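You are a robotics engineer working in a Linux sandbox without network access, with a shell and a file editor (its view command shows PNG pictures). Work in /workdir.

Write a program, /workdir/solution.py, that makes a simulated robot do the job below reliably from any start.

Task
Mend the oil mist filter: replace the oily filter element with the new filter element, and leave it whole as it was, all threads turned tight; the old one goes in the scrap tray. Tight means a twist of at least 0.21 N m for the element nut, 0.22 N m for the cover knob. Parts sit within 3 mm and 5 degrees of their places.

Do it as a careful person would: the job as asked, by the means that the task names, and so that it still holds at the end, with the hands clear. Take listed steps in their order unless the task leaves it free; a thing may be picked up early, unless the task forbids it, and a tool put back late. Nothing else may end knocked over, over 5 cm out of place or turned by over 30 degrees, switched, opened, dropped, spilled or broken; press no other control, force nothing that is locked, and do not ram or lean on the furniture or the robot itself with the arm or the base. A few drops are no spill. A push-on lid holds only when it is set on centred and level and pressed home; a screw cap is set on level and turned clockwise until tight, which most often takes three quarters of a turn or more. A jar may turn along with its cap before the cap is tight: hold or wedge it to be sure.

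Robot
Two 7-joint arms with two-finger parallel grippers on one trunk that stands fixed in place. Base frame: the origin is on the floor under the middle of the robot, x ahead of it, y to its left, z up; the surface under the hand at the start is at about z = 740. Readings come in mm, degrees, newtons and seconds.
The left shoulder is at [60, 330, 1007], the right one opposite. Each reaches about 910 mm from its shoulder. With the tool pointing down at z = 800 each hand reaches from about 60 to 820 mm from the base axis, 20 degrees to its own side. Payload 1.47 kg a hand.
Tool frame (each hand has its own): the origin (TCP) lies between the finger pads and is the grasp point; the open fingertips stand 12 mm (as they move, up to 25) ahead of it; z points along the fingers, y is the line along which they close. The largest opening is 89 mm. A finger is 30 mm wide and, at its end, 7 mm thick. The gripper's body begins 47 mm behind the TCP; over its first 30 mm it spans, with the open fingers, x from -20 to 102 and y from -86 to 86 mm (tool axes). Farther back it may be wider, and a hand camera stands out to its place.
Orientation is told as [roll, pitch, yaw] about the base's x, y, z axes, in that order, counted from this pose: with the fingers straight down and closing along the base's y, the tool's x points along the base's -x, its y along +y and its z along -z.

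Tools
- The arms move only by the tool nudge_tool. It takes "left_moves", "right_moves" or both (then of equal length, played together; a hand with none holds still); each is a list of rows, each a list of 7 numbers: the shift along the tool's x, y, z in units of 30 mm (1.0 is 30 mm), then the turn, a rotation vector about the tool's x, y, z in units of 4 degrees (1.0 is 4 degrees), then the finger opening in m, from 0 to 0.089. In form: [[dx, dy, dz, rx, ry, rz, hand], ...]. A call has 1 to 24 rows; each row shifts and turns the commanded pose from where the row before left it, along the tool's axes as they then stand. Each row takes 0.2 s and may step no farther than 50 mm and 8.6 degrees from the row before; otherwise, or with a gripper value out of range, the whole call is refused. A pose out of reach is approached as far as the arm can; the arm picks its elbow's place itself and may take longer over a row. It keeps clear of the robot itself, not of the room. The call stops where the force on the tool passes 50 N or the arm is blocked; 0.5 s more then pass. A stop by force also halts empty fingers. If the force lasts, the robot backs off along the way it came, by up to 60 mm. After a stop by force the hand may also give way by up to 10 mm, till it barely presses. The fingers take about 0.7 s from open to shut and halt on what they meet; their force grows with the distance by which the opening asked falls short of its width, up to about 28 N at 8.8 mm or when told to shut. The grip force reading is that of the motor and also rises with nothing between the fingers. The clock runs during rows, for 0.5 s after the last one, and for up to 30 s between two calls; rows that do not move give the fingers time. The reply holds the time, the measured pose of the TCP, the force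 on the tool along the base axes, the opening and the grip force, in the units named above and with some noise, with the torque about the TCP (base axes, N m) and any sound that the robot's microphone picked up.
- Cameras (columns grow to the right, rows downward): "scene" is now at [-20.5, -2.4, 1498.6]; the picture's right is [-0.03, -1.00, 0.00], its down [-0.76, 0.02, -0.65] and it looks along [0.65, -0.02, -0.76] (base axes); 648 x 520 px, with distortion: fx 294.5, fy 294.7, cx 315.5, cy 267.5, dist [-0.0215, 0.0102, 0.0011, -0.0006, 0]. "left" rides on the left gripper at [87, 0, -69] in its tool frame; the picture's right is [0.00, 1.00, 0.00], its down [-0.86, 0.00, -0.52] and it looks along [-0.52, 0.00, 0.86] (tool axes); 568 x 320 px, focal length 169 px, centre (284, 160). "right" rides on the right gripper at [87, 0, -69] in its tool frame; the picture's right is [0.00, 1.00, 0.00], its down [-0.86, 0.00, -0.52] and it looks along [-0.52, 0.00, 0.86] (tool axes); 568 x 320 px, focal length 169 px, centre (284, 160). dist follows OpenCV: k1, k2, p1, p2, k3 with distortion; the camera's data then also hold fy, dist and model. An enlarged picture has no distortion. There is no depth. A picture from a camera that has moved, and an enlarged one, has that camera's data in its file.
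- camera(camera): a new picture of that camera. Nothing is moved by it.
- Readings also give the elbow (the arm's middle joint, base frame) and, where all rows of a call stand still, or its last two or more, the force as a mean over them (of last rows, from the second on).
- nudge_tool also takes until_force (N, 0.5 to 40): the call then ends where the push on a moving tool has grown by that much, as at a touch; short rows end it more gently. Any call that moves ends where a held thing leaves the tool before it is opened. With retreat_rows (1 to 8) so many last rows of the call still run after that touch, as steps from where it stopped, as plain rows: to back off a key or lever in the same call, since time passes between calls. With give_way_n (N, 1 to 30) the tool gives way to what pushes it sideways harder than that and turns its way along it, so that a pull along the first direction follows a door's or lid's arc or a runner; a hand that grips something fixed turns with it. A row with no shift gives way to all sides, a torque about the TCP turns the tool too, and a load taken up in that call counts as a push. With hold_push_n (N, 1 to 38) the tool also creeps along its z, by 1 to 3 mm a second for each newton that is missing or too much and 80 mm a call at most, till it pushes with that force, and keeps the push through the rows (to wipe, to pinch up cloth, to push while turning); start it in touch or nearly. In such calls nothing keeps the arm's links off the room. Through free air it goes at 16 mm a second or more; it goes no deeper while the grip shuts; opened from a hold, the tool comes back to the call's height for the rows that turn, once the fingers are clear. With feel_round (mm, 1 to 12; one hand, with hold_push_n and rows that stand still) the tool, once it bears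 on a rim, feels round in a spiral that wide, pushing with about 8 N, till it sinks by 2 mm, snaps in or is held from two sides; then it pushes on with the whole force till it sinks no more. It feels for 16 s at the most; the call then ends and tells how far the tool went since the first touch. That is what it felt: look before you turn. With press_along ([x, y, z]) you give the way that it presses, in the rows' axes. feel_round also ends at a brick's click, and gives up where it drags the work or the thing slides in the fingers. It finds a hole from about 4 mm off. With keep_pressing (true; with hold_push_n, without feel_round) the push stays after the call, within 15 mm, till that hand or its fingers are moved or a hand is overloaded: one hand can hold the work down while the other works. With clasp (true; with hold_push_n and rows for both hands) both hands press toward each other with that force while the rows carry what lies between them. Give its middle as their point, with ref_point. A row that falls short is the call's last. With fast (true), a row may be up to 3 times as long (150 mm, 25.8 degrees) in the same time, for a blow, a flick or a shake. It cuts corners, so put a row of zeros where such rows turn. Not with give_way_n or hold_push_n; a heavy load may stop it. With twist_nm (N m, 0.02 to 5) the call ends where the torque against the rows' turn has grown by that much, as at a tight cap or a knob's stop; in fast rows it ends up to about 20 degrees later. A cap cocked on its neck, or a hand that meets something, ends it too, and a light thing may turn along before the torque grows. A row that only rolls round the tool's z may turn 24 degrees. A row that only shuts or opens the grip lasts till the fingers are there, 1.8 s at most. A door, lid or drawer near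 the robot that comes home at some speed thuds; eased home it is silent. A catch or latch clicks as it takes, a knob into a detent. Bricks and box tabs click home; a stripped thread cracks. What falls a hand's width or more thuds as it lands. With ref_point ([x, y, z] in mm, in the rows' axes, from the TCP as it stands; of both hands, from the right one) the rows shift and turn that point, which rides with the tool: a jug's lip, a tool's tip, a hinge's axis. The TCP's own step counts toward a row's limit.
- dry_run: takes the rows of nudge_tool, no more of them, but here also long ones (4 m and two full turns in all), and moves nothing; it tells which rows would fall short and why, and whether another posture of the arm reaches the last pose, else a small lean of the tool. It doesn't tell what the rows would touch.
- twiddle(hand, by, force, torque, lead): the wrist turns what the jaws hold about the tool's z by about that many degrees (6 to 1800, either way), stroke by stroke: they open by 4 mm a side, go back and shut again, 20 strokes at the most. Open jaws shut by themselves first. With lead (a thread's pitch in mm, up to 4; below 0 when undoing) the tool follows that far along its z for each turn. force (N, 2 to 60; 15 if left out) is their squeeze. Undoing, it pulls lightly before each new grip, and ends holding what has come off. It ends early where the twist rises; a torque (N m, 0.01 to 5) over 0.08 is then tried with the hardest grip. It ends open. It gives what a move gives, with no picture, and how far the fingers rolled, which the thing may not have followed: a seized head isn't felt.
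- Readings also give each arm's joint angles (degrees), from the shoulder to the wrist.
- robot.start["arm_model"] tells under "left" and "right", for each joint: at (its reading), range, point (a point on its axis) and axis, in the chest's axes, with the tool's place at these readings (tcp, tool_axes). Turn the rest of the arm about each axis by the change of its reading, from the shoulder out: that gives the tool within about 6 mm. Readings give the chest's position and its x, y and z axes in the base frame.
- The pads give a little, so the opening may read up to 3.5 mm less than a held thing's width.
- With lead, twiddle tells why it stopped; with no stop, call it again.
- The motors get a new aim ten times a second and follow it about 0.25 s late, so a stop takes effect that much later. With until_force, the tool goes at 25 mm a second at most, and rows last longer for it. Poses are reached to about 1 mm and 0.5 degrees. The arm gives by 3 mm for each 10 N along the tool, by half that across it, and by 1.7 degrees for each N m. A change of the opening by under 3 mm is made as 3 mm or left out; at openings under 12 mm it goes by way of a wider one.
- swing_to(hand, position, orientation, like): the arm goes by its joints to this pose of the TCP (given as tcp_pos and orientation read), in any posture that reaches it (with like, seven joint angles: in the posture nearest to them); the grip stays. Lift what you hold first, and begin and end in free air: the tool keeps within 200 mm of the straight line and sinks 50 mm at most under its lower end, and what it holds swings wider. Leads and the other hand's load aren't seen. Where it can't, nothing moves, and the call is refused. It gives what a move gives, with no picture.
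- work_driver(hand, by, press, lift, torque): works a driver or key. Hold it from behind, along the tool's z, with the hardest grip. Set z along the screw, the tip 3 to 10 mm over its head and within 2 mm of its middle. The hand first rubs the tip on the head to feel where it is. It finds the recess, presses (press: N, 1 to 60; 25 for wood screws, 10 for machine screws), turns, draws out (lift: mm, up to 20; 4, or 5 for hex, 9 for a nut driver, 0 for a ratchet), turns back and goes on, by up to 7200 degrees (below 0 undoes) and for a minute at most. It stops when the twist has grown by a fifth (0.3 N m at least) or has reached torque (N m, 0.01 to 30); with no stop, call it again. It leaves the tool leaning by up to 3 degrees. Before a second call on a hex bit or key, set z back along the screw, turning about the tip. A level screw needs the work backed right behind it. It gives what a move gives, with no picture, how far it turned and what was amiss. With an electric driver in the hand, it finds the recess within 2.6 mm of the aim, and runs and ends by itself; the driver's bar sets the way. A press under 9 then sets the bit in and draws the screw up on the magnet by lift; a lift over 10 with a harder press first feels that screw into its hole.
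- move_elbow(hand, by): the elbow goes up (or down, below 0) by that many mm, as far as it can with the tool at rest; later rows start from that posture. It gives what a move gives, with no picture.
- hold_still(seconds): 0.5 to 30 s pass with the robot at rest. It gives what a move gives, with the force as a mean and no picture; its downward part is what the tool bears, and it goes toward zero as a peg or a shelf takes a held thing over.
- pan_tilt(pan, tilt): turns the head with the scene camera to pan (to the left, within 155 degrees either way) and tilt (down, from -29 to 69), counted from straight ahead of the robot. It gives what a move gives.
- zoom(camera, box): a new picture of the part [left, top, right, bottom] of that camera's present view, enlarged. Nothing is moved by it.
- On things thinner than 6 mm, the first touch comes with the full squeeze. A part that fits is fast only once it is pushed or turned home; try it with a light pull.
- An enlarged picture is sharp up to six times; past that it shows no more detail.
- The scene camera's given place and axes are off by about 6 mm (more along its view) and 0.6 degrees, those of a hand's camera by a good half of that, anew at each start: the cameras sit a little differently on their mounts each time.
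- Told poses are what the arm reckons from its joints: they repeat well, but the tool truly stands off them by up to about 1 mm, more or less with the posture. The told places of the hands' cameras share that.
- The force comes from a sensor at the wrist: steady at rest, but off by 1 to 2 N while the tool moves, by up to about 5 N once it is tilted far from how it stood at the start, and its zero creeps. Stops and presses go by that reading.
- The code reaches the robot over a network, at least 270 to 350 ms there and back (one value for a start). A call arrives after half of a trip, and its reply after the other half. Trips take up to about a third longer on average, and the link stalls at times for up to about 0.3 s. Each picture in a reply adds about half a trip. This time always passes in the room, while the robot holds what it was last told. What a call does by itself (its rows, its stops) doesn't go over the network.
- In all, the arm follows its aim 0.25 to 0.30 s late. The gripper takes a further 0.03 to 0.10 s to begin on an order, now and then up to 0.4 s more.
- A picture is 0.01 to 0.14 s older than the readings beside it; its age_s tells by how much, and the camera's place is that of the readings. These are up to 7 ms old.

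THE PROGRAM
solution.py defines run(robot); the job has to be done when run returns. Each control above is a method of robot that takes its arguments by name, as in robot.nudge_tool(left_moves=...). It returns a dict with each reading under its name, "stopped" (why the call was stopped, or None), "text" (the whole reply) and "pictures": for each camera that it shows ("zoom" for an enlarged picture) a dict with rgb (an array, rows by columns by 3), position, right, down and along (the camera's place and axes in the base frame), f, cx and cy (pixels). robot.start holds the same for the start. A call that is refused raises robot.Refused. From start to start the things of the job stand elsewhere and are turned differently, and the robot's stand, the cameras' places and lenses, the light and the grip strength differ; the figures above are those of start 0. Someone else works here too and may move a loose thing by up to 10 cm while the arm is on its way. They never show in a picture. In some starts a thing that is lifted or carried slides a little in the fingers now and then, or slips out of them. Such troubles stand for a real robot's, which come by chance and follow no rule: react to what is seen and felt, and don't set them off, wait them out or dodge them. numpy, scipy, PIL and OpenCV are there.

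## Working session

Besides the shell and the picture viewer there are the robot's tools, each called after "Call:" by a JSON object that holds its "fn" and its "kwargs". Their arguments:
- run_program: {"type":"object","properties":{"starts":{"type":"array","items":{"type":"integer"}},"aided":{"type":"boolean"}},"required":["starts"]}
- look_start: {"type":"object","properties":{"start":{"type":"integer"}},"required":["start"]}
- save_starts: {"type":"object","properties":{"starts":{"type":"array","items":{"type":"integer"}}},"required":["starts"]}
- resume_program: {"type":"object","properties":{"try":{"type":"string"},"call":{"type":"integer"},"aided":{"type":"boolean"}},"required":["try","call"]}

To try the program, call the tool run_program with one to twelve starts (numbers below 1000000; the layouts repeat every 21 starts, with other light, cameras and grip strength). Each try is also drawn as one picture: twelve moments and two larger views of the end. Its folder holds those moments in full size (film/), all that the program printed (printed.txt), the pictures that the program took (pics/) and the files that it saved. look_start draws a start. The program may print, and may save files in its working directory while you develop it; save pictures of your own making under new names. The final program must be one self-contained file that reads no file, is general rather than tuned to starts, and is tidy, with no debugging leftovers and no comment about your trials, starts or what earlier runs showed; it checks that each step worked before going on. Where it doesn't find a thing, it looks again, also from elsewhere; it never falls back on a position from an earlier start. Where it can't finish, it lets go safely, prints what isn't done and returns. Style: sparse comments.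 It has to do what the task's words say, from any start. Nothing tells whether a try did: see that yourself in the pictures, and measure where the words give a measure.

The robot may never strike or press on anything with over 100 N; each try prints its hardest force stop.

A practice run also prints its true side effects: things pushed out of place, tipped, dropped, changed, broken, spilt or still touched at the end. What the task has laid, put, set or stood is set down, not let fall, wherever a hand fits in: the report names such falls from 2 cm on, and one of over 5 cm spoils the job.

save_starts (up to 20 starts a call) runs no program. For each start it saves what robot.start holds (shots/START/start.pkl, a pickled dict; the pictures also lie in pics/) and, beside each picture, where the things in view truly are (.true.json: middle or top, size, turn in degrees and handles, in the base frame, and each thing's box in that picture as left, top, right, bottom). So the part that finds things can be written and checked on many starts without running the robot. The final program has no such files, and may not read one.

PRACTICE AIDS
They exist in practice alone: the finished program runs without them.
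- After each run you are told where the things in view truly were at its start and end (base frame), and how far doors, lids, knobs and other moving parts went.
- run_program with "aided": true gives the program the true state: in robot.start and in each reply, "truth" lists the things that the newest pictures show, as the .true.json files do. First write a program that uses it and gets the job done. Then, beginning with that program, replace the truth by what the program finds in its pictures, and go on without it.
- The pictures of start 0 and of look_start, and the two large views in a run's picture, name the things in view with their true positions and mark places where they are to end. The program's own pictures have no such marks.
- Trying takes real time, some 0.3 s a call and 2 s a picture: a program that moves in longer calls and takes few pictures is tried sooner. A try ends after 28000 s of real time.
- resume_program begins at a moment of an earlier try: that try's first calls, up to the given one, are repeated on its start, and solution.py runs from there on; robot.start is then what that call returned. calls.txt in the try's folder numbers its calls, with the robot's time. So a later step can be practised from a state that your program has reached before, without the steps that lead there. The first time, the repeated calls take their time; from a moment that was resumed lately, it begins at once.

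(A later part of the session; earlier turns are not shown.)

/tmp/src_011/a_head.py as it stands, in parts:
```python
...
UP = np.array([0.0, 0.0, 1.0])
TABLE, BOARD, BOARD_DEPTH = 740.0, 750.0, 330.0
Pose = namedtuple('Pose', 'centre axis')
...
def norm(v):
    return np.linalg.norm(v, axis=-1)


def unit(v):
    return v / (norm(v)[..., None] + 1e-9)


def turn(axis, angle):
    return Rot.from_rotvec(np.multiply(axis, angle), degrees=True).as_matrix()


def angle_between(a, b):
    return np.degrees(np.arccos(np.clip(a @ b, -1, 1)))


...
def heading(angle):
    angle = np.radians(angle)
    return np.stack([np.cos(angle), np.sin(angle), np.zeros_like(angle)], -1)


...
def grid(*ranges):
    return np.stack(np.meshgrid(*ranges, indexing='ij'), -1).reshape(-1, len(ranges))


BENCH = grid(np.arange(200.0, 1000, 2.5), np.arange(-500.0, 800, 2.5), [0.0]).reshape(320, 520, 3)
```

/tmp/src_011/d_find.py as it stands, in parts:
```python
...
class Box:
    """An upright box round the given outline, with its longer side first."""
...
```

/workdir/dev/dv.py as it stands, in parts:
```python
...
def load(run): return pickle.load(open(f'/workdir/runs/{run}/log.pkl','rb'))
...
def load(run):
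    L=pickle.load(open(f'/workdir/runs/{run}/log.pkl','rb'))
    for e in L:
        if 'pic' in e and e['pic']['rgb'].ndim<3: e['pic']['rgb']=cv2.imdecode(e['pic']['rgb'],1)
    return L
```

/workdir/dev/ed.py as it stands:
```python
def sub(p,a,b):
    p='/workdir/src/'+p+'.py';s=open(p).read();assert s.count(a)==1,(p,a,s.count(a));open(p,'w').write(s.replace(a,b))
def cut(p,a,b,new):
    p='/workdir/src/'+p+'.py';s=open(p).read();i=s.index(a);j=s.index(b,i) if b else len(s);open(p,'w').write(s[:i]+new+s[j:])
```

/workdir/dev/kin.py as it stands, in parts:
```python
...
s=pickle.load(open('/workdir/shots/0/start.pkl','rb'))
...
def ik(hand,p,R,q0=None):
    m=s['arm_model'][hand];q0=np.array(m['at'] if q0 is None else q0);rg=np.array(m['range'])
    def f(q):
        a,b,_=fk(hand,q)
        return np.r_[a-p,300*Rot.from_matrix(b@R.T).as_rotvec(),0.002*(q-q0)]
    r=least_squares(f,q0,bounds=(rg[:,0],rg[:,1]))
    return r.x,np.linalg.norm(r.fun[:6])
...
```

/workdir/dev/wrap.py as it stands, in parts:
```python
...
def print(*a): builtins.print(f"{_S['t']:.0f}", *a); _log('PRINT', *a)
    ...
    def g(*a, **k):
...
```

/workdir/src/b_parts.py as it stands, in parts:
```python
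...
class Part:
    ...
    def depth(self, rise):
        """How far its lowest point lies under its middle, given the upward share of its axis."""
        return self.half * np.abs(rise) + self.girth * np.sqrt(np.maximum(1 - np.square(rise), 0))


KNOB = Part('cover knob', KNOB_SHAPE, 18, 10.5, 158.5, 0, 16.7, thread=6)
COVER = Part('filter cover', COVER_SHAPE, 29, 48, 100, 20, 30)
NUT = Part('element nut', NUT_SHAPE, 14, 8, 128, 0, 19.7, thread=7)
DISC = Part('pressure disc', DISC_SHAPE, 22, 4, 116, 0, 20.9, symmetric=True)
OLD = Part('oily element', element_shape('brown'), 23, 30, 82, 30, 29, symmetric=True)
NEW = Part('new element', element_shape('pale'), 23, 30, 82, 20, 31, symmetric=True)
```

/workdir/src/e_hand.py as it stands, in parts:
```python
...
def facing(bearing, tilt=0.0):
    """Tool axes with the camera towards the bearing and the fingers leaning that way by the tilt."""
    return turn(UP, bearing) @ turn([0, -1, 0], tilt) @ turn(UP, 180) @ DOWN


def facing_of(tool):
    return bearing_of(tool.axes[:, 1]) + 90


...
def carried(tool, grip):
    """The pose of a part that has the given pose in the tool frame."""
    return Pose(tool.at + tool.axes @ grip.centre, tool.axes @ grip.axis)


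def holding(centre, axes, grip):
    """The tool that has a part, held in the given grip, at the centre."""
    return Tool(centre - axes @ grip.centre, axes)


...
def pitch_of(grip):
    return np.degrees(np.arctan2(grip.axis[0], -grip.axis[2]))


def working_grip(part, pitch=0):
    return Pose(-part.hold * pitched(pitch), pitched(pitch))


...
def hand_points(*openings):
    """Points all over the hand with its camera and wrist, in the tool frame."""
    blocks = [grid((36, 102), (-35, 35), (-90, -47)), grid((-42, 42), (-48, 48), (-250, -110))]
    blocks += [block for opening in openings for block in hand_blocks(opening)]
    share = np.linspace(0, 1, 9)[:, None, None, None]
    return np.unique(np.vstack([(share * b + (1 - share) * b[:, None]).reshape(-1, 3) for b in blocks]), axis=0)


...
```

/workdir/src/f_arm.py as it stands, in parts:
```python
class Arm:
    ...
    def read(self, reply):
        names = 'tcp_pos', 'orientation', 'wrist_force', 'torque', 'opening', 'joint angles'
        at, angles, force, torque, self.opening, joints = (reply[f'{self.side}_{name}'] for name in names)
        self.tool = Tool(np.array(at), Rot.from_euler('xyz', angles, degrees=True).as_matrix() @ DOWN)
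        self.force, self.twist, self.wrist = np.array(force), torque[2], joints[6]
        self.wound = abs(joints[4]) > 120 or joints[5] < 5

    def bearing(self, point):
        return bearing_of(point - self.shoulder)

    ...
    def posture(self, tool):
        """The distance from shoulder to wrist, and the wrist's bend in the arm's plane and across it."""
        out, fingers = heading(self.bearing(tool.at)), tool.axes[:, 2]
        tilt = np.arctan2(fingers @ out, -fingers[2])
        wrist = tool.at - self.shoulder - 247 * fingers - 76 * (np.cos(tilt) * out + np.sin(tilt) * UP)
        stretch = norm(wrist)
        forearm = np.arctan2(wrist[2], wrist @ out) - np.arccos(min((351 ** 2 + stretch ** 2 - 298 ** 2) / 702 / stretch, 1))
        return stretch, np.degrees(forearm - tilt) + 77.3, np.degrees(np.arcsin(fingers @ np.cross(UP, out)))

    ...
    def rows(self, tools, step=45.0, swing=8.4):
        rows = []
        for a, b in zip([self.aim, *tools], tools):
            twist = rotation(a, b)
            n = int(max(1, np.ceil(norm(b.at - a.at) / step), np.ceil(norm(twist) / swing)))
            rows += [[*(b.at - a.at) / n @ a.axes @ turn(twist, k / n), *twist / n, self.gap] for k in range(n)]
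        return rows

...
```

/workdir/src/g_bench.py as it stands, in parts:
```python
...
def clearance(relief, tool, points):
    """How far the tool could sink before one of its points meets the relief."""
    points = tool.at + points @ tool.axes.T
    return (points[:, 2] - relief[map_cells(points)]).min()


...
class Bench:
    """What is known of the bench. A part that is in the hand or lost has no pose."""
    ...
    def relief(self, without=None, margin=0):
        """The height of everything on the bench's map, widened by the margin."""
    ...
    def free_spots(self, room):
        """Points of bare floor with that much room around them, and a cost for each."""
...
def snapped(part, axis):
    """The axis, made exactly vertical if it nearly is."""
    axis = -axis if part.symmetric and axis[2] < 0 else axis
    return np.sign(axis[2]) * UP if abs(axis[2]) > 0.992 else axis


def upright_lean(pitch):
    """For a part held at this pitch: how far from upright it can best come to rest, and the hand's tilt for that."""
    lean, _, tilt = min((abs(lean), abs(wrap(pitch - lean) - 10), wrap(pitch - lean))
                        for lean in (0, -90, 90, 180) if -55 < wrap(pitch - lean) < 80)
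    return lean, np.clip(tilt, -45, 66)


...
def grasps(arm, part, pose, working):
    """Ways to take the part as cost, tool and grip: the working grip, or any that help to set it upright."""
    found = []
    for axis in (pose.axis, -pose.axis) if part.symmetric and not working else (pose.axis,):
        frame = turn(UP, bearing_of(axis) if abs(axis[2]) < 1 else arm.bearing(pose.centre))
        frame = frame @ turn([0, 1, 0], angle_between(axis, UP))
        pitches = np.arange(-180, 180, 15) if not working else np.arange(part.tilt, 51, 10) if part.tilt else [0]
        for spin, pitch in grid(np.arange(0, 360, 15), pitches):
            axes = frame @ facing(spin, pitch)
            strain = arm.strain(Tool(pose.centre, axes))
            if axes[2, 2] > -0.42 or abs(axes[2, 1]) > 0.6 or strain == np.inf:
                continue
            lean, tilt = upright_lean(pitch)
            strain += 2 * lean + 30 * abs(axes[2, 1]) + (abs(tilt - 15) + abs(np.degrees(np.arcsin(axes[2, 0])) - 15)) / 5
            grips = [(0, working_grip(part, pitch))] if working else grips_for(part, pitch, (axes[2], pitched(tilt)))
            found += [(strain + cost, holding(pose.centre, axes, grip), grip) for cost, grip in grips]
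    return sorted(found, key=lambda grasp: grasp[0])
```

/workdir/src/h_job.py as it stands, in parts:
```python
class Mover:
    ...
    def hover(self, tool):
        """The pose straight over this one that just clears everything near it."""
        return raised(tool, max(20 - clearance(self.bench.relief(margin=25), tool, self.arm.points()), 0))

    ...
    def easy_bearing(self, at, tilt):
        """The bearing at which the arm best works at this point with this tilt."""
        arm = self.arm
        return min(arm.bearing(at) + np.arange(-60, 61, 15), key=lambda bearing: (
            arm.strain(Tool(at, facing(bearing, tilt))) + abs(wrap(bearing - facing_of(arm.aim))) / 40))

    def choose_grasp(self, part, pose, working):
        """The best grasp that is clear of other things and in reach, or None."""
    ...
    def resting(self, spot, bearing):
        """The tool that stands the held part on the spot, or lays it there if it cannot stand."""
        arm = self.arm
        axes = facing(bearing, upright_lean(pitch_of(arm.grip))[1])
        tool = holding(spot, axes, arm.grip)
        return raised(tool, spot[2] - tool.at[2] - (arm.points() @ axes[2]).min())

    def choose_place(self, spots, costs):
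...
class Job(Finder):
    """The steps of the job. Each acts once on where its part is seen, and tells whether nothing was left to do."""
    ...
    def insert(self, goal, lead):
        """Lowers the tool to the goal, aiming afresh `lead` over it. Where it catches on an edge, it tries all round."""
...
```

```bash
cd /workdir && cat > dev/mock.py <<'E'
import sys,pickle,time,json,glob
sys.path.insert(0,'/workdir/dev')
import numpy as np
import kin
src='\n\n\n'.join(open(f).read() for f in sorted(glob.glob('/workdir/src/*.py')))
exec(compile(src,'src','exec'),globals())
np.set_printoptions(precision=1,suppress=True,linewidth=200)
class Mock:
    class Refused(Exception): pass
    def __init__(s): s.start=pickle.load(open('/workdir/shots/0/start.pkl','rb')); s.n=0; s.rows=[]
    def dry_run(s,**k):
        s.n+=1; rows=list(k.values())[0]; s.rows.append(len(rows)); return {'text':'every row is in reach'}
def rect(c,a,b,yaw=0):
    return (np.array(c)+ (grid((-1,1),(-1,1))*[a,b])@turn(UP,yaw)[:2,:2].T).astype(np.float32)
def world(H=(640,180),tray=(600,-100)):
    r=Mock(); j=Job(r); j.arm=j.left; j.arm.aim=j.arm.tool=j.arm.home
    board=Box(rect((H[0]+30,H[1]),165,390),TABLE,BOARD); board.axes[:,1]*=np.sign(board.axes[0,1])
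    j.bench=Bench(np.array([*H,BOARD]),board,Box(rect(tray,48,63),BOARD,BOARD+35),np.ones(BENCH.shape[:2],bool))
    return j
def show(g):
    if not g: return None
    t=g.tool
    return f"at{t.at} b{facing_of(t):.0f} tilt{np.degrees(np.arcsin(t.axes[2,0])):.0f} roll{np.degrees(np.arcsin(t.axes[2,1])):.0f} grip{g.grip.centre} p{pitch_of(g.grip):.0f} lean{upright_lean(pitch_of(g.grip))} gap{g.gap}"
def q_of(t,hand='left'):
    q,e=kin.ik(hand,t.at,t.axes,[20,-10,0,120,0,40,0]); return np.round(q),round(e,1)
E
cat > dev/m1.py <<'E'
from mock import *
for H in ((590,80),(590,230),(640,180),(690,80),(690,230)):
    j=world(H); b=j.bench
    print('H',H)
    for part in (KNOB,COVER,NUT,DISC,OLD):
        t=time.time(); g=j.choose_grasp(part,b.poses[part],True)
        print('  ',part.name,show(g),q_of(g.tool) if g else '',round(clearance(b.relief(without=part),g.tool,hand_points(g.gap,2*part.radius)),1) if g else '',f'{time.time()-t:.2f}s')
        del b.poses[part]
    for part in (NEW,DISC,NUT,COVER,KNOB):
        j.arm.held,j.arm.grip=part,working_grip(part,part.tilt); j.arm.opening=2*part.radius; j.arm.gap=0
        seat=b.seat(part,part.thread).centre
        be=j.arm.bearing(seat)+140 if part.thread else j.easy_bearing(seat+part.hold*UP,part.tilt)
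        goal=holding(seat,facing(be,part.tilt),j.arm.grip)
        print('   put',part.name,round(be),round(clearance(b.relief(),goal,hand_points(2*part.radius)),1),q_of(goal),q_of(j.hover(goal)),j.hover(goal).at)
        b.poses[part]=b.seat(part)
    print(j.arm.robot.rows)
E
cd dev && time python3 m1.py
```

```text
H (590, 80)
   cover knob at[590.   80.  925.2] b-25 tilt0 roll0 grip[-0.  -0.  16.7] p0 lean(0, np.float64(0.0)) gap52 (array([24., 24.,  2., 92., -1., 64.,  1.]), np.float64(0.0)) 2.5 0.16s
   filter cover at[590.  80. 880.] b-25 tilt20 roll-0 grip[-10.3  -0.   28.2] p20 lean(0, np.float64(20.0)) gap84 (array([ 23.,  16.,   2., 119.,  -1.,  25.,   1.]), np.float64(0.0)) 40.9 0.15s
   element nut at[590.   80.  897.7] b-25 tilt0 roll0 grip[-0.  -0.  19.7] p0 lean(0, np.float64(0.0)) gap44 (array([24., 26.,  2., 94., -1., 60.,  1.]), np.float64(0.0)) 2.5 0.14s
   pressure disc at[590.   80.  886.9] b-25 tilt0 roll0 grip[-0.  -0.  20.9] p0 lean(0, np.float64(0.0)) gap60 (array([24., 26.,  2., 95., -1., 59.,  1.]), np.float64(0.0)) 1.0 0.14s
   oily element at[590.  80. 861.] b20 tilt30 roll-0 grip[-14.5  -0.   25.1] p30 lean(0, np.float64(30.0)) gap62 (array([ 50.,  21., -21., 117., -35.,  28.,  79.]), np.float64(0.0)) 22.7 0.34s
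   put new element -25 26.5 (array([ 23.,  18.,   2., 119.,  -1.,  23.,   1.]), np.float64(0.0)) (array([ 23.,   8.,   2., 111.,  -1.,  41.,   0.]), np.float64(0.0)) [590.  80. 988.]
   put pressure disc -25 1.0 (array([24., 26.,  2., 95., -1., 59.,  1.]), np.float64(0.0)) (array([24., 23.,  2., 89., -1., 68.,  1.]), np.float64(0.0)) [590.   80.  951.9]
   put element nut 115 9.5 (array([ 40.,  26., -18.,  94.,   9.,  62., 134.]), np.float64(0.0)) (array([ 38.,  24., -16.,  89.,   7.,  69., 136.]), np.float64(0.0)) [590.   80.  954.7]
   put filter cover -25 40.9 (array([ 23.,  16.,   2., 119.,  -1.,  25.,   1.]), np.float64(0.0)) (array([ 23.,   7.,   3., 109.,  -0.,  44.,   0.]), np.float64(0.0)) [ 590.   80. 1005.]
   put cover knob 115 8.5 (array([ 39.,  25., -17.,  91.,   8.,  65., 135.]), np.float64(0.0)) (array([ 38.,  24., -16.,  89.,   7.,  69., 136.]), np.float64(0.0)) [590.   80.  954.2]
[4, 4, 4, 4, 4]
H (590, 230)
   cover knob at[590.  230.  925.2] b-11 tilt0 roll0 grip[-0.  -0.  16.7] p0 lean(0, np.float64(0.0)) gap52 (array([ 14.,  15.,  -4., 105.,   1.,  60.,  -1.]), np.float64(0.0)) 2.5 0.12s
   filter cover at[590. 230. 880.] b-11 tilt20 roll-0 grip[-10.3  -0.   28.2] p20 lean(0, np.float64(20.0)) gap84 (array([ 15.,   9.,  -4., 129.,   2.,  22.,  -1.]), np.float64(0.0)) 40.9 0.13s
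   element nut at[590.  230.  897.7] b-11 tilt0 roll0 grip[-0.  -0.  19.7] p0 lean(0, np.float64(0.0)) gap44 (array([ 14.,  17.,  -4., 107.,   1.,  56.,  -1.]), np.float64(0.0)) 2.5 0.13s
   pressure disc at[590.  230.  886.9] b-11 tilt0 roll0 grip[-0.  -0.  20.9] p0 lean(0, np.float64(0.0)) gap60 (array([ 14.,  18.,  -4., 108.,   1.,  54.,  -1.]), np.float64(0.0)) 1.0 0.12s
   oily element at[590. 230. 861.] b34 tilt30 roll-0 grip[-14.5  -0.   25.1] p30 lean(0, np.float64(30.0)) gap62 (array([ 34.,  13., -20., 127., -43.,  27.,  87.]), np.float64(0.0)) 22.7 0.22s
   put new element -11 26.5 (array([ 15.,  11.,  -4., 130.,   2.,  19.,  -1.]), np.float64(0.0)) (array([ 15.,  -1.,  -5., 121.,  -0.,  40.,   0.]), np.float64(0.0)) [590. 230. 988.]
   put pressure disc -11 1.0 (array([ 14.,  18.,  -4., 108.,   1.,  54.,  -1.]), np.float64(0.0)) (array([ 14.,  14.,  -4., 102.,   1.,  64.,  -1.]), np.float64(0.0)) [590.  230.  951.9]
   put element nut 129 9.5 (array([ 29.,  18., -20., 106.,   7.,  57., 135.]), np.float64(0.0)) (array([ 27.,  14., -18., 102.,   5.,  65., 137.]), np.float64(0.0)) [590.  230.  954.7]
   put filter cover -11 40.9 (array([ 15.,   9.,  -4., 129.,   2.,  22.,  -1.]), np.float64(0.0)) (array([ 15.,  -2.,  -5., 119.,  -0.,  42.,   0.]), np.float64(0.0)) [ 590.  230. 1005.]
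   put cover knob 129 8.5 (array([ 28.,  16., -19., 104.,   6.,  61., 136.]), np.float64(0.0)) (array([ 27.,  14., -18., 102.,   5.,  65., 137.]), np.float64(0.0)) [590.  230.  954.2]
[4, 4, 4, 5, 4]
H (640, 180)
   cover knob at[640.  180.  925.2] b-15 tilt0 roll0 grip[-0.  -0.  16.7] p0 lean(0, np.float64(0.0)) gap52 (array([16., 27., -2., 88.,  1., 65., -1.]), np.float64(0.0)) 2.5 0.11s
   filter cover at[640. 180. 880.] b-15 tilt20 roll-0 grip[-10.3  -0.   28.2] p20 lean(0, np.float64(20.0)) gap84 (array([ 16.,  19.,  -2., 115.,   1.,  26.,  -1.]), np.float64(0.0)) 40.9 0.13s
   element nut at[640.  180.  897.7] b-15 tilt0 roll0 grip[-0.  -0.  19.7] p0 lean(0, np.float64(0.0)) gap44 (array([16., 28., -2., 90.,  1., 61., -1.]), np.float64(0.0)) 2.5 0.14s
   pressure disc at[640.  180.  886.9] b-15 tilt0 roll0 grip[-0.  -0.  20.9] p0 lean(0, np.float64(0.0)) gap60 (array([16., 29., -2., 91.,  1., 60., -1.]), np.float64(0.0)) 1.0 0.14s
   oily element at[640. 180. 861.] b30 tilt30 roll-0 grip[-14.5  -0.   25.1] p30 lean(0, np.float64(30.0)) gap62 (array([ 47.,  25., -30., 115., -25.,  27.,  73.]), np.float64(0.0)) 22.7 0.33s
   put new element -15 26.5 (array([ 16.,  20.,  -2., 116.,   1.,  24.,  -1.]), np.float64(0.0)) (array([ 17.,  10.,  -3., 108.,   1.,  42.,  -0.]), np.float64(0.0)) [640. 180. 988.]
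   put pressure disc -15 1.0 (array([16., 29., -2., 91.,  1., 60., -1.]), np.float64(0.0)) (array([16., 26., -2., 85.,  1., 69., -1.]), np.float64(0.0)) [640.  180.  951.9]
   put element nut 125 9.5 (array([ 32.,  30., -22.,  89.,  12.,  63., 133.]), np.float64(0.0)) (array([ 30.,  27., -20.,  84.,  10.,  70., 134.]), np.float64(0.0)) [640.  180.  954.7]
   put filter cover -15 40.9 (array([ 16.,  19.,  -2., 115.,   1.,  26.,  -1.]), np.float64(0.0)) (array([ 17.,  10.,  -3., 106.,   1.,  45.,  -0.]), np.float64(0.0)) [ 640.  180. 1005.]
   put cover knob 125 8.5 (array([ 31.,  28., -21.,  87.,  11.,  67., 134.]), np.float64(0.0)) (array([ 30.,  27., -20.,  84.,  10.,  70., 134.]), np.float64(0.0)) [640.  180.  954.2]
[4, 4, 4, 4, 4]
H (690, 80)
   cover knob at[690.   80.  925.2] b-22 tilt0 roll0 grip[-0.  -0.  16.7] p0 lean(0, np.float64(0.0)) gap52 (array([21., 47.,  0., 55., -0., 78.,  0.]), np.float64(0.0)) 2.5 0.14s
   filter cover at[690.  80. 880.] b-22 tilt20 roll-0 grip[-10.3  -0.   28.2] p20 lean(0, np.float64(20.0)) gap84 (array([21., 32.,  0., 94., -0., 34.,  0.]), np.float64(0.0)) 40.9 0.14s
   element nut at[690.   80.  897.7] b-22 tilt0 roll0 grip[-0.  -0.  19.7] p0 lean(0, np.float64(0.0)) gap44 (array([21., 47.,  0., 59., -0., 74.,  0.]), np.float64(0.0)) 2.5 0.14s
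   pressure disc at[690.   80.  886.9] b-22 tilt0 roll0 grip[-0.  -0.  20.9] p0 lean(0, np.float64(0.0)) gap60 (array([21., 48.,  0., 60., -0., 72.,  0.]), np.float64(0.0)) 1.0 0.14s
   oily element at[690.  80. 861.] b8 tilt30 roll-0 grip[-14.5  -0.   25.1] p30 lean(0, np.float64(30.0)) gap62 (array([ 44.,  35., -23., 100., -11.,  23.,  46.]), np.float64(0.0)) 22.7 0.31s
   put new element -22 26.5 (array([21., 34.,  0., 95., -0., 31.,  0.]), np.float64(0.0)) (array([21., 26.,  1., 86., -0., 48.,  0.]), np.float64(0.0)) [690.  80. 988.]
   put pressure disc -22 1.0 (array([21., 48.,  0., 60., -0., 72.,  0.]), np.float64(0.0)) (array([22., 48.,  0., 50., -0., 83.,  0.]), np.float64(0.0)) [690.   80.  951.9]
   put element nut 118 9.5 (array([ 31.,  48., -17.,  58.,  13.,  75., 134.]), np.float64(0.0)) (array([ 29.,  49., -15.,  49.,  12.,  84., 136.]), np.float64(0.0)) [690.   80.  954.7]
   put filter cover -22 40.9 (array([21., 32.,  0., 94., -0., 34.,  0.]), np.float64(0.0)) (array([21., 25.,  1., 84., -0., 51.,  0.]), np.float64(0.0)) [ 690.   80. 1005.]
   put cover knob 118 8.5 (array([ 30.,  48., -16.,  54.,  12.,  80., 135.]), np.float64(0.0)) (array([ 29.,  49., -15.,  49.,  12.,  84., 136.]), np.float64(0.0)) [690.   80.  954.2]
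[4, 4, 4, 4, 4]
H (690, 230)
   cover knob at[690.  230.  925.2] b-9 tilt0 roll0 grip[-0.  -0.  16.7] p0 lean(0, np.float64(0.0)) gap52 (array([11., 36., -3., 74.,  2., 70., -1.]), np.float64(0.0)) 2.5 0.15s
   filter cover at[690. 230. 880.] b-9 tilt20 roll-0 grip[-10.3  -0.   28.2] p20 lean(0, np.float64(20.0)) gap84 (array([ 12.,  25.,  -3., 106.,   3.,  29.,  -2.]), np.float64(0.0)) 40.9 0.17s
   element nut at[690.  230.  897.7] b-9 tilt0 roll0 grip[-0.  -0.  19.7] p0 lean(0, np.float64(0.0)) gap44 (array([11., 37., -3., 77.,  2., 66., -1.]), np.float64(0.0)) 2.5 0.16s
   pressure disc at[690.  230.  886.9] b-9 tilt0 roll0 grip[-0.  -0.  20.9] p0 lean(0, np.float64(0.0)) gap60 (array([11., 37., -3., 78.,  2., 65., -1.]), np.float64(0.0)) 1.0 0.15s
   oily element at[690. 230. 861.] b21 tilt30 roll-0 grip[-14.5  -0.   25.1] p30 lean(0, np.float64(30.0)) gap62 (array([ 39.,  29., -30., 111., -10.,  18.,  46.]), np.float64(0.0)) 22.7 0.26s
   put new element -9 26.5 (array([ 12.,  27.,  -3., 106.,   3.,  27.,  -2.]), np.float64(0.0)) (array([13., 18., -4., 98.,  2., 45., -1.]), np.float64(0.0)) [690. 230. 988.]
   put pressure disc -9 1.0 (array([11., 37., -3., 78.,  2., 65., -1.]), np.float64(0.0)) (array([11., 35., -3., 71.,  2., 74., -1.]), np.float64(0.0)) [690.  230.  951.9]
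   put element nut 131 9.5 (array([ 24.,  38., -22.,  76.,  15.,  69., 132.]), np.float64(0.0)) (array([ 23.,  37., -21.,  70.,  13.,  76., 133.]), np.float64(0.0)) [690.  230.  954.7]
   put filter cover -9 40.9 (array([ 12.,  25.,  -3., 106.,   3.,  29.,  -2.]), np.float64(0.0)) (array([13., 17., -4., 96.,  2., 47., -1.]), np.float64(0.0)) [ 690.  230. 1005.]
   put cover knob 131 8.5 (array([ 24.,  37., -22.,  73.,  14.,  72., 133.]), np.float64(0.0)) (array([ 23.,  37., -21.,  70.,  13.,  76., 133.]), np.float64(0.0)) [690.  230.  954.2]
[4, 4, 4, 5, 4]
real	0m11.775s
user	0m10.735s
sys	0m1.147s
```

```bash
cd /workdir && cat > dev/m2.py <<'E'
from mock import *
import json
for s in range(21):
    f=glob.glob(f'/workdir/shots/{s}/pics/*scene*.true.json')
    if not f: continue
    T=json.load(open(f[0])); T=T if isinstance(T,list) else T.get('things',T)
    d={o['name']:o for o in T}
    k=lambda n:[v for kk,v in d.items() if n in kk][0]
    H=k('housing')['centre'];N=k('new')['centre'];Tr=k('tray')['centre']
    j=world(H[:2],Tr[:2]); b=j.bench
    b.poses={}
    b.poses[NEW]=Pose(np.array([*N[:2],780.]),UP)
    g=j.choose_grasp(NEW,b.poses[NEW],True)
    j.arm.held,j.arm.grip=OLD,working_grip(OLD,30); j.arm.opening=46; j.arm.gap=0
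    offsets = grid((0, -15, 15), (0, -8, 8), [4 - b.tray.half[2]])
    try:
        spot,be=j.choose_place(b.tray.centre + offsets @ b.tray.axes.T, norm(offsets[:, :2])); t=j.resting(spot,be); r=(t.at,round(be),round(j.arm.posture(t)[0]),q_of(t))
    except Trouble as e: r=e
    print(s,H[:2],'NEW',show(g),q_of(g.tool)[0] if g else '',round(j.arm.posture(g.tool)[0]) if g else '','\n      TRAY',r)
E
cd dev && python3 m2.py 2>&1 | sed 's/np.float64//g; s/array//g'
```

```text
Traceback (most recent call last):
  File "/workdir/dev/m2.py", line 9, in <module>
    H=k('housing')['centre'];N=k('new')['centre'];Tr=k('tray')['centre']
      ~^^^^^^^^^^^
  File "/workdir/dev/m2.py", line 8, in <lambda>
    k=lambda n:[v for kk,v in d.items() if n in kk][0]
               ~~~~~~~~~~~~~~~~~~~~~~~~~~~~~~~~~~~~^^^
IndexError: list index out of range
```

```bash
cd /workdir && cat > dev/m3.py <<'E'
from mock import *
rng=np.random.default_rng(1)
for part in (NUT,KNOB,DISC,COVER,NEW):
  for name,axis in (('upside',-UP),('lying0',heading(0.)),('lying90',heading(90.)),('lying200',heading(200.))):
    if part.symmetric and name=='upside': continue
    for xy in ((560,330),(760,-20)):
        j=world((640,180),(560,-150)); b=j.bench; b.poses={}
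        pose=Pose(np.array([*xy,BOARD+part.depth(axis[2])]),axis); out=[]
        for k in range(5):
            b.poses[part]=pose
            if pose.axis[2]==1: break
            t=time.time(); g=j.choose_grasp(part,pose,False); dt=time.time()-t
            if not g: out.append('NO GRASP'); break
            a=j.arm; a.held,a.grip,a.opening,a.gap=part,g.grip,2*part.radius,0; del b.poses[part]
            standing = upright_lean(pitch_of(a.grip))[0] != 90
            spots, costs = b.free_spots(12 + (part.girth if standing else part.size + 10))
            t=time.time()
            try: spot,be=j.choose_place(spots, costs + np.maximum(norm((spots - j.left.shoulder)[:, :2]) - 600, 0) / 3)
            except Trouble as e: out.append(show(g)+' NO PLACE'); break
            tool=j.resting(spot,be); c,ax=carried(tool,a.grip)
            out.append(show(g)+f' {dt:.1f}s -> {c} ax{ax.round(2)} low{c[2]-part.depth(ax[2])-750:.1f} {time.time()-t:.1f}s')
            a.held=None; a.gap=89
            ax=np.array([0,0,np.sign(ax[2])]) if abs(ax[2])>0.85 else unit(ax*[1,1,0])
            pose=Pose(np.array([*c[:2],BOARD+part.depth(ax[2])]),snapped(part,ax))
        print(part.name,name,xy,*out,sep='\n    ')
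E
cd dev && time python3 m3.py 2>&1 | sed 's/np.float64//g; s/np.int64//g; s/array//g'
```

```text
src:647: RuntimeWarning: invalid value encountered in arcsin
element nut
    upside
    (560, 330)
    at[568.3 330.  780.1] b-0 tilt-15 roll0 grip[-2.3  0.  23.5] p165 lean(90, (66.0)) gap44 0.2s -> [640.  320.  765.1] ax[ 1.  -0.  -0.2] low-0.0 0.7s
    at[653.3 319.8 782.3] b-1 tilt-15 roll0 grip[-8.1  0.  21.2] p75 lean(0, (66.0)) gap44 0.1s -> [640.  320.  760.1] ax[ 0.2 -0.   1. ] low-0.0 0.6s
element nut
    upside
    (760, -20)
    at[758.6 -19.3 781.5] b-27 tilt30 roll-0 grip[-10.4   0.   21.2] p-150 lean(180, (30.0)) gap44 0.1s -> [640. 320. 758.] ax[-0.  0. -1.] low0.0 0.7s
    at[648.3 319.9 780.1] b-1 tilt-15 roll0 grip[-2.3  0.  23.5] p165 lean(90, (66.0)) gap44 0.2s -> [640.  320.  765.1] ax[ 1.  -0.  -0.2] low-0.0 0.7s
    at[653.3 319.8 782.3] b-1 tilt-15 roll0 grip[-8.1  0.  21.2] p75 lean(0, (66.0)) gap44 0.1s -> [640.  320.  760.1] ax[ 0.2 -0.   1. ] low-0.0 0.7s
element nut
    lying0
    (560, 330)
    at[573.3 330.  782.3] b-0 tilt-15 roll0 grip[-8.1  0.  21.2] p75 lean(0, (66.0)) gap44 0.1s -> [640.  320.  760.1] ax[ 0.2 -0.   1. ] low-0.0 0.7s
element nut
    lying0
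    (760, -20)
    at[756.7 -20.  781.2] b-0 tilt30 roll-0 grip[-5.8  0.  16.5] p120 lean(90, (30.0)) gap44 0.1s -> [640. 320. 764.] ax[0.5 0.9 0. ] low0.0 0.7s
    at[646.8 331.4 782.3] b59 tilt-15 roll0 grip[-8.1  0.  21.2] p75 lean(0, (66.0)) gap44 0.1s -> [640.  320.  760.1] ax[ 0.2 -0.   1. ] low-0.0 0.7s
element nut
    lying90
    (560, 330)
    at[560.  343.3 782.3] b90 tilt-15 roll0 grip[-8.1  0.  21.2] p75 lean(0, (66.0)) gap44 0.1s -> [640.  320.  760.1] ax[ 0.2 -0.   1. ] low-0.0 0.7s
element nut
    lying90
    (760, -20)
    at[754.3  -7.  785.2] b90 tilt-14 roll15 grip[-6.9  0.  24.6] p75 lean(0, (66.0)) gap44 0.1s -> [640.  320.  760.1] ax[ 0.2 -0.   1. ] low-0.0 0.7s
element nut
    lying200
    (560, 330)
    at[547.5 325.5 782.3] b200 tilt-15 roll0 grip[-8.1  0.  21.2] p75 lean(0, (66.0)) gap44 0.1s -> [640.  320.  760.1] ax[ 0.2 -0.   1. ] low-0.0 0.7s
element nut
    lying200
    (760, -20)
    at[745.8 -19.1 785.2] b200 tilt-14 roll-15 grip[-6.9  0.  24.6] p75 lean(0, (66.0)) gap44 0.1s -> [640.  320.  760.1] ax[ 0.2 -0.   1. ] low-0.0 0.6s
cover knob
    upside
    (560, 330)
    at[547.1 330.  778.2] b-0 tilt60 roll-0 grip[-8.9  0.  20. ] p-120 lean(90, (-30.0)) gap52 0.2s -> [560. 320. 768.] ax[-1.  0.  0.] low0.0 0.6s
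    at[539.4 320.4 778.2] b-1 tilt60 roll-0 grip[ 1.5  0.  23. ] p-30 lean(0, (-30.0)) gap52 0.1s -> [580.  320.  760.5] ax[0. 0. 1.] low-0.0 0.7s
cover knob
    upside
    (760, -20)
    at[747.2 -20.8 778.2] b3 tilt60 roll-0 grip[-8.9  0.  20. ] p-120 lean(90, (-30.0)) gap52 0.1s -> [560. 320. 768.] ax[-1.  0.  0.] low0.0 0.6s
    at[539.4 320.4 778.2] b-1 tilt60 roll-0 grip[ 1.5  0.  23. ] p-30 lean(0, (-30.0)) gap52 0.1s -> [580.  320.  760.5] ax[0. 0. 1.] low-0.0 0.7s
cover knob
    lying0
    (560, 330)
    at[571.2 330.  781.1] b-0 tilt-15 roll0 grip[-7.4  0.  15.5] p75 lean(0, (66.0)) gap52 0.1s -> [640.  320.  763.2] ax[ 0.2 -0.   1. ] low-0.0 0.7s
cover knob
    lying0
    (760, -20)
    at[754.3 -20.  780.9] b-0 tilt30 roll-0 grip[-1.5  0.  14. ] p120 lean(90, (30.0)) gap52 0.1s -> [640. 320. 768.] ax[0.5 0.9 0. ] low0.0 0.7s
    at[645.8 329.6 781.1] b59 tilt-15 roll0 grip[-7.4  0.  15.5] p75 lean(0, (66.0)) gap52 0.1s -> [640.  320.  763.2] ax[ 0.2 -0.   1. ] low-0.0 0.7s
cover knob
    lying90
    (560, 330)
    at[560.  341.2 781.1] b90 tilt-15 roll0 grip[-7.4  0.  15.5] p75 lean(0, (66.0)) gap52 0.1s -> [640.  320.  763.2] ax[ 0.2 -0.   1. ] low-0.0 0.7s
cover knob
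    lying90
    (760, -20)
    at[754.9 -10.1 786.9] b90 tilt-14 roll15 grip[-4.5  0.  21.5] p75 lean(0, (66.0)) gap52 0.1s -> [640.  320.  763.2] ax[ 0.2 -0.   1. ] low-0.0 0.6s
cover knob
    lying200
    (560, 330)
    at[540.6 322.9 778.2] b20 tilt60 roll-0 grip[ 1.5  0.  23. ] p-30 lean(0, (-30.0)) gap52 0.1s -> [580.  320.  760.5] ax[0. 0. 1.] low-0.0 0.6s
cover knob
    lying200
    (760, -20)
    at[743.3 -26.1 780.9] b200 tilt-30 roll0 grip[-8.9  0.  20. ] p60 lean(0, (60.0)) gap52 0.1s -> [640.  320.  760.5] ax[ 0. -0.  1.] low0.0 0.6s
pressure disc
    lying0
    (560, 330)
    at[576.  330.  788.4] b-0 tilt-15 roll0 grip[-11.2   0.   20. ] p75 lean(0, (66.0)) gap60 0.2s -> [620.  320.  757.4] ax[ 0.2 -0.   1. ] low-0.0 0.7s
pressure disc
    lying0
    (760, -20)
    at[744.  -15.7 787.9] b180 tilt-14 roll-15 grip[-11.2   0.   20. ] p75 lean(0, (66.0)) gap60 0.2s -> [620.  320.  757.4] ax[ 0.2 -0.   1. ] low-0.0 0.7s
pressure disc
    lying90
    (560, 330)
    at[560.  346.  788.4] b90 tilt-15 roll0 grip[-11.2   0.   20. ] p75 lean(0, (66.0)) gap60 0.2s -> [620.  320.  757.4] ax[ 0.2 -0.   1. ] low-0.0 0.7s
pressure disc
    lying90
    (760, -20)
    at[755.7  -4.  787.9] b90 tilt-14 roll15 grip[-11.2   0.   20. ] p75 lean(0, (66.0)) gap60 0.2s -> [620.  320.  757.4] ax[ 0.2 -0.   1. ] low-0.0 0.7s
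pressure disc
    lying200
    (560, 330)
    at[575.  335.5 788.4] b20 tilt-15 roll0 grip[-11.2   0.   20. ] p75 lean(0, (66.0)) gap60 0.2s -> [620.  320.  757.4] ax[ 0.2 -0.   1. ] low-0.0 0.7s
pressure disc
    lying200
    (760, -20)
    at[743.5 -21.5 787.9] b200 tilt-14 roll-15 grip[-11.2   0.   20. ] p75 lean(0, (66.0)) gap60 0.2s -> [620.  320.  757.4] ax[ 0.2 -0.   1. ] low-0.0 0.7s
filter cover
    upside
    (560, 330)
    at[564.1 330.  813.4] b-0 tilt-15 roll0 grip[ 0.  0. 16.] p165 lean(90, (66.0)) gap84 0.3s -> [640.  340.  791.1] ax[ 1.   0.  -0.2] low-0.0 0.7s
    at[643.1 340.1 795.6] b1 tilt-15 roll0 grip[ 0.  0. 12.] p75 lean(0, (66.0)) gap84 0.2s -> [640.  320.  802.7] ax[ 0.2 -0.   1. ] low-0.0 0.7s
filter cover
    upside
    (760, -20)
    at[754.3 -11.3 804. ] b-57 tilt60 roll-0 grip[ 0.  0. 12.] p-120 lean(90, (-30.0)) gap84 0.1s -> [600. 340. 784.] ax[-0.9 -0.5  0. ] low0.0 0.7s
    at[590.3 334.2 795.3] b31 tilt45 roll-0 grip[ 0.  0. 16.] p-45 lean(0, (-45.0)) gap84 0.2s -> [560. 300. 798.] ax[0. 0. 1.] low0.0 0.7s
filter cover
    lying0
    (560, 330)
    at[563.1 330.  795.6] b-0 tilt-15 roll0 grip[ 0.  0. 12.] p75 lean(0, (66.0)) gap84 0.1s -> [640.  320.  802.7] ax[ 0.2 -0.   1. ] low-0.0 0.6s
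filter cover
    lying0
    (760, -20)
    at[754.  -20.  794.4] b-0 tilt30 roll-0 grip[ 0.  0. 12.] p120 lean(90, (30.0)) gap84 0.1s -> [640. 340. 784.] ax[0.5 0.9 0. ] low0.0 0.7s
    at[641.5 342.7 795.6] b61 tilt-15 roll0 grip[ 0.  0. 12.] p75 lean(0, (66.0)) gap84 0.2s -> [640.  320.  802.7] ax[ 0.2 -0.   1. ] low-0.0 0.7s
filter cover
    lying90
    (560, 330)
    at[560.  333.1 795.6] b90 tilt-15 roll0 grip[ 0.  0. 12.] p75 lean(0, (66.0)) gap84 0.2s -> [640.  320.  802.7] ax[ 0.2 -0.   1. ] low-0.0 0.7s
filter cover
    lying90
    (760, -20)
    at[752.9  -0.2 796.2] b270 tilt38 roll-30 grip[ 4.  0. 24.] p-45 lean(0, (-45.0)) gap84 0.1s -> [560. 300. 798.] ax[0. 0. 1.] low0.0 0.7s
filter cover
    lying200
    (560, 330)
    at[549.4 326.1 795.3] b20 tilt45 roll-0 grip[ 0.  0. 16.] p-45 lean(0, (-45.0)) gap84 0.2s -> [560. 300. 798.] ax[0. 0. 1.] low0.0 0.7s
filter cover
    lying200
    (760, -20)
    at[748.4 -21.1 794.9] b20 tilt43 roll15 grip[ 0.  0. 16.] p-45 lean(0, (-45.0)) gap84 0.1s -> [560. 300. 798.] ax[0. 0. 1.] low0.0 0.7s
new element
    lying0
    (560, 330)
    at[562.4 330.  781.9] b-0 tilt-15 roll0 grip[0.  0.  9.2] p75 lean(0, (66.0)) gap62 0.2s -> [620.  320.  783.2] ax[ 0.2 -0.   1. ] low-0.0 0.7s
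new element
    lying0
    (760, -20)
    at[752.  -20.  777.6] b0 tilt60 roll-0 grip[0.  0.  9.2] p-30 lean(0, (-30.0)) gap62 0.2s -> [580. 320. 780.] ax[0. 0. 1.] low-0.0 0.7s
new element
    lying90
    (560, 330)
    at[560.  332.4 781.9] b90 tilt-15 roll0 grip[0.  0.  9.2] p75 lean(0, (66.0)) gap62 0.3s -> [620.  320.  783.2] ax[ 0.2 -0.   1. ] low-0.0 0.7s
new element
    lying90
    (760, -20)
    at[756.3  -5.9 786.7] b270 tilt43 roll-15 grip[ 0.  0. 20.] p-45 lean(0, (-45.0)) gap62 0.2s -> [560. 300. 780.] ax[0. 0. 1.] low0.0 0.7s
new element
    lying200
    (560, 330)
    at[562.2 330.8 781.9] b20 tilt-15 roll0 grip[0.  0.  9.2] p75 lean(0, (66.0)) gap62 0.3s -> [620.  320.  783.2] ax[ 0.2 -0.   1. ] low-0.0 0.7s
new element
    lying200
    (760, -20)
    at[745.5 -21.4 786.7] b20 tilt43 roll15 grip[ 0.  0. 20.] p-45 lean(0, (-45.0)) gap62 0.2s -> [560. 300. 780.] ax[0. 0. 1.] low0.0 0.6s
real	0m40.738s
user	0m39.414s
sys	0m1.525s
```

```bash
cd /workdir && python3 - <<'E'
exec(open('dev/ed.py').read())
sub('f_arm',"""        return stretch, np.degrees(forearm - tilt) + 77.3, np.degrees(np.arcsin(fingers @ np.cross(UP, out)))""",
"""        return stretch, np.degrees(forearm - tilt) + 77.3, 90 - angle_between(fingers, np.cross(UP, out))""")
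sub('g_bench',"abs(np.degrees(np.arcsin(axes[2, 0])) - 15)","abs(angle_between(axes[:, 0], UP) - 75)")
E
cd dev; sed -i "s#f=glob.glob(f'/workdir/shots/{s}/pics/\*scene\*.true.json')#f=glob.glob(f'/workdir/shots/{s}/pics/*.true.json')#; s#T=json.load(open(f\[0\])).*#T=sum([(lambda t:t if isinstance(t,list) else t['things'])(json.load(open(x))) for x in f],[])#" m2.py; python3 - <<'E'
s=open('/workdir/dev/m2.py').read()
s=s.replace("    H=k('housing')['centre'];N=k('new')['centre'];Tr=k('tray')['centre']","    try: H=k('housing')['centre'];N=k('new')['centre'];Tr=k('tray')['centre']\n    except IndexError: print(s,list(d)); continue")
open('/workdir/dev/m2.py','w').write(s)
E
python3 m2.py 2>&1 | sed 's/np.float64//g; s/array//g; s/np.int64//g; s/lean.*gap//'
```

```text
0 ['new filter element', 'pressure disc', 'filter cover', 'element nut', 'cover knob', 'oily filter element', 'scrap', 'scrap tray']
1 ['new filter element', 'pressure disc', 'filter cover', 'element nut', 'cover knob', 'oily filter element', 'scrap', 'scrap tray']
2 ['new filter element', 'pressure disc', 'filter cover', 'element nut', 'cover knob', 'oily filter element', 'scrap']
3 [590.0, 180.0] NEW at[731. -13. 811.] b-27 tilt20 roll-0 grip[-10.6  -0.   29.1] p20 62 [26. 54.  1. 69. -1. 37.  1.] 598 
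      TRAY (([535., -90., 813.]), -11, 463, (([ 70.,  34., -29., 112., -11.,  12.,  48.]), (0.0)))
4 ['new filter element', 'pressure disc', 'filter cover', 'element nut', 'cover knob', 'oily filter element', 'scrap', 'scrap tray']
5 [590.0, 180.0] NEW at[691. 147. 811.] b-16 tilt20 roll-0 grip[-10.6  -0.   29.1] p20 62 [ 17.  35.  -1. 102.   1.  23.  -1.] 501 
      TRAY (([535., -90., 813.]), -11, 463, (([ 70.,  34., -29., 112., -11.,  12.,  48.]), (0.0)))
6 ['new filter element', 'pressure disc', 'filter cover', 'element nut', 'cover knob', 'oily filter element', 'scrap', 'scrap tray']
7 [590.0, 80.0] NEW at[ 729. -124.  811.] b-34 tilt30 roll-0 grip[-15.5  -0.   26.8] p30 62 [33. 63.  2. 58. -2. 30.  1.] 620 
      TRAY (([ 539., -106.,  813.]), -12, 477, (([ 69.,  36., -26., 109., -11.,  14.,  48.]), (0.0)))
8 ['new filter element', 'pressure disc', 'filter cover', 'element nut', 'cover knob', 'oily filter element', 'scrap', 'mist filter housing']
9 [590.0, 80.0] NEW at[725. -49. 811.] b-30 tilt30 roll-0 grip[-15.5  -0.   26.8] p30 62 [29. 52.  1. 78. -2. 20.  1.] 576 
      TRAY (([ 544., -102.,  813.]), -72, 478, (([ 10.,  38.,  32., 109.,  -2.,  14., -38.]), (0.0)))
10 ['new filter element', 'pressure disc', 'filter cover', 'element nut', 'cover knob', 'oily filter element', 'scrap']
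11 ['new filter element', 'pressure disc', 'filter cover', 'element nut', 'cover knob', 'oily filter element', 'scrap', 'scrap tray']
12 ['new filter element', 'pressure disc', 'filter cover', 'element nut', 'cover knob', 'oily filter element', 'scrap']
13 ['new filter element', 'pressure disc', 'filter cover', 'element nut', 'cover knob', 'oily filter element', 'scrap', 'scrap tray']
14 ['new filter element', 'pressure disc', 'filter cover', 'element nut', 'cover knob', 'oily filter element', 'scrap', 'scrap tray']
15 ['new filter element', 'pressure disc', 'filter cover', 'element nut', 'cover knob', 'oily filter element', 'scrap', 'scrap tray']
16 ['new filter element', 'pressure disc', 'filter cover', 'element nut', 'cover knob', 'oily filter element', 'scrap']
17 ['new filter element', 'pressure disc', 'filter cover', 'element nut', 'cover knob', 'oily filter element', 'scrap']
18 ['new filter element', 'pressure disc', 'filter cover', 'element nut', 'cover knob', 'oily filter element', 'scrap', 'mist filter housing']
19 ['new filter element', 'pressure disc', 'filter cover', 'element nut', 'cover knob', 'oily filter element', 'scrap', 'scrap tray']
```

```bash
cd /workdir/dev; sed -i "s/H=k('housing')/H=k('cover knob')/; s/Tr=k('tray')/Tr=k('scrap')/" m2.py; python3 m2.py 2>&1 | sed 's/np.float64//g; s/array//g; s/np.int64//g; s/lean.*gap//; s/roll-0 grip\[[^]]*\]//' | paste - - | tr -s ' \t' ' '
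```

```text
Traceback (most recent call last): File "/workdir/dev/m2.py", line 9, in <module>
KeyError: 'centre' 
```

```bash
cd /workdir/dev; python3 -c "
import json,glob
for o in json.load(open(glob.glob('/workdir/shots/0/pics/*scene*.true.json')[0])): print(o) if 'scrap' in o['name'] else 0
"
```

```text
Traceback (most recent call last):
  File "<string>", line 3, in <module>
    for o in json.load(open(glob.glob('/workdir/shots/0/pics/*scene*.true.json')[0])): print(o) if 'scrap' in o['name'] else 0
                                                                                                              ~^^^^^^^^
TypeError: string indices must be integers, not 'str'
```

```bash
cd /workdir/dev; python3 -c "
import json,glob
for o in json.load(open(glob.glob('/workdir/shots/0/pics/*scene*.true.json')[0]))['things']: print(o) if 'scrap' in o['name'] else 0
"
```

```text
{'name': 'scrap', 'top': [535.0, -90.0, 754.0], 'size': [124.0, 94.0], 'yaw': -90.0}
{'name': 'scrap tray', 'centre': [535.0, -90.0, 767.0], 'size': [130.0, 100.0, 35.0], 'yaw': -90.0, 'tilt': 0, 'foot_top_z': [750.0, 785.0], 'box': [318, 268, 362, 300]}
```

```bash
cd /workdir/dev; sed -i "s/Tr=k('scrap')\['centre'\]/Tr=d['scrap']['top']/" m2.py; python3 m2.py 2>&1 | sed 's/np.float64//g; s/array//g; s/np.int64//g; s/lean.*gap//; s/roll-0 grip\[[^]]*\]//' | paste - - | tr -s ' \t' ' '
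```

```text
0 [590.0, 180.0] NEW at[687. -18. 811.] b-29 tilt20 p20 62 [28. 46. 2. 83. -2. 31. 1.] 561 TRAY (([535., -90., 813.]), -11, 463, (([ 70., 34., -29., 112., -11., 12., 48.]), (0.0)))
1 [590.0, 180.0] NEW at[732. 23. 811.] b-25 tilt20 p20 62 [24. 50. 1. 75. -1. 34. 1.] 583 TRAY (([535., -90., 813.]), -11, 463, (([ 70., 34., -29., 112., -11., 12., 48.]), (0.0)))
2 [640.0, 130.0] NEW at[765. -29. 811.] b-27 tilt30 p30 62 [26. 58. 1. 67. -1. 25. 1.] 602 TRAY (([ 585., -140., 813.]), -12, 533, (([ 61., 44., -20., 93., -11., 21., 46.]), (0.0)))
3 [590.0, 180.0] NEW at[731. -13. 811.] b-27 tilt20 p20 62 [26. 54. 1. 69. -1. 37. 1.] 598 TRAY (([535., -90., 813.]), -11, 463, (([ 70., 34., -29., 112., -11., 12., 48.]), (0.0)))
4 [690.0, 130.0] NEW at[808. -9. 811.] b-24 tilt30 p30 62 [24. 68. 0. 49. -1. 33. 0.] 632 TRAY (([ 635., -140., 813.]), -39, 554, (([37., 47., 2., 86., -4., 17., 3.]), (0.0)))
5 [590.0, 180.0] NEW at[691. 147. 811.] b-16 tilt20 p20 62 [ 17. 35. -1. 102. 1. 23. -1.] 501 TRAY (([535., -90., 813.]), -11, 463, (([ 70., 34., -29., 112., -11., 12., 48.]), (0.0)))
6 [590.0, 180.0] NEW at[679. 34. 811.] b-26 tilt20 p20 62 [25. 40. 1. 94. -1. 26. 1.] 530 TRAY (([535., -90., 813.]), -11, 463, (([ 70., 34., -29., 112., -11., 12., 48.]), (0.0)))
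7 [590.0, 80.0] NEW at[ 729. -124. 811.] b-34 tilt30 p30 62 [33. 63. 2. 58. -2. 30. 1.] 620 TRAY (([ 539., -106., 813.]), -12, 477, (([ 69., 36., -26., 109., -11., 14., 48.]), (0.0)))
8 [690.0, 180.0] NEW at[815. -27. 811.] b-10 tilt40 p40 62 [ 34. 68. -14. 54. -4. 21. 26.] 626 TRAY (([646., 16., 813.]), 2, 494, (([ 54., 39., -27., 105., -7., 15., 44.]), (0.0)))
9 [590.0, 80.0] NEW at[725. -49. 811.] b-30 tilt30 p30 62 [29. 52. 1. 78. -2. 20. 1.] 576 TRAY (([ 544., -102., 813.]), -72, 478, (([ 10., 38., 32., 109., -2., 14., -38.]), (0.0)))
10 [690.0, 80.0] NEW at[691. -56. 811.] b-31 tilt20 p20 62 [30. 51. 2. 75. -2. 35. 1.] 584 TRAY (([ 635., -190., 813.]), -42, 586, (([40., 54., 3., 74., -4., 22., 3.]), (0.0)))
11 [640.0, 130.0] NEW at[777. -41. 811.] b-27 tilt30 p30 62 [27. 63. 1. 58. -1. 29. 1.] 618 TRAY (([ 585., -140., 813.]), -12, 533, (([ 61., 44., -20., 93., -11., 21., 46.]), (0.0)))
12 [640.0, 130.0] NEW at[776. -28. 811.] b-27 tilt30 p30 62 [26. 60. 1. 62. -1. 27. 1.] 612 TRAY (([ 585., -140., 813.]), -12, 533, (([ 61., 44., -20., 93., -11., 21., 46.]), (0.0)))
13 [690.0, 180.0] NEW at[845. 8. 811.] b-22 tilt40 p40 62 [22. 72. 0. 48. -0. 21. 0.] 634 TRAY (([635., -90., 813.]), -6, 541, (([ 55., 45., -20., 91., -9., 22., 45.]), (0.0)))
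14 [640.0, 130.0] NEW at[662. -0. 811.] b-29 tilt20 p20 62 [27. 40. 2. 93. -2. 26. 1.] 531 TRAY (([ 585., -140., 813.]), -12, 533, (([ 61., 44., -20., 93., -11., 21., 46.]), (0.0)))
15 [640.0, 130.0] NEW at[728. -3. 811.] b-26 tilt20 p20 62 [26. 52. 1. 72. -1. 36. 1.] 591 TRAY (([ 585., -140., 813.]), -12, 533, (([ 61., 44., -20., 93., -11., 21., 46.]), (0.0)))
16 [690.0, 180.0] NEW at[790. 14. 811.] b-23 tilt30 p30 62 [23. 59. 0. 65. -1. 26. 0.] 606 TRAY (([635., -90., 813.]), -6, 541, (([ 55., 45., -20., 91., -9., 22., 45.]), (0.0)))
17 [690.0, 130.0] NEW at[817. -60. 811.] b-12 tilt50 p50 62 [ 40. 73. -24. 54. -1. 8. 31.] 628 TRAY (([635., -46., 813.]), -3, 516, (([ 56., 42., -23., 98., -8., 18., 45.]), (0.0)))
18 [690.0, 230.0] NEW at[808. 174. 811.] b-12 tilt20 p20 62 [13. 57. -1. 64. 1. 40. -1.] 608 TRAY (([635., -40., 813.]), -3, 513, (([ 56., 41., -24., 99., -8., 18., 45.]), (0.0)))
19 [640.0, 130.0] NEW at[749. -76. 811.] b-31 tilt30 p30 62 [30. 60. 1. 62. -2. 27. 1.] 611 TRAY (([ 585., -140., 813.]), -12, 533, (([ 61., 44., -20., 93., -11., 21., 46.]), (0.0)))
```

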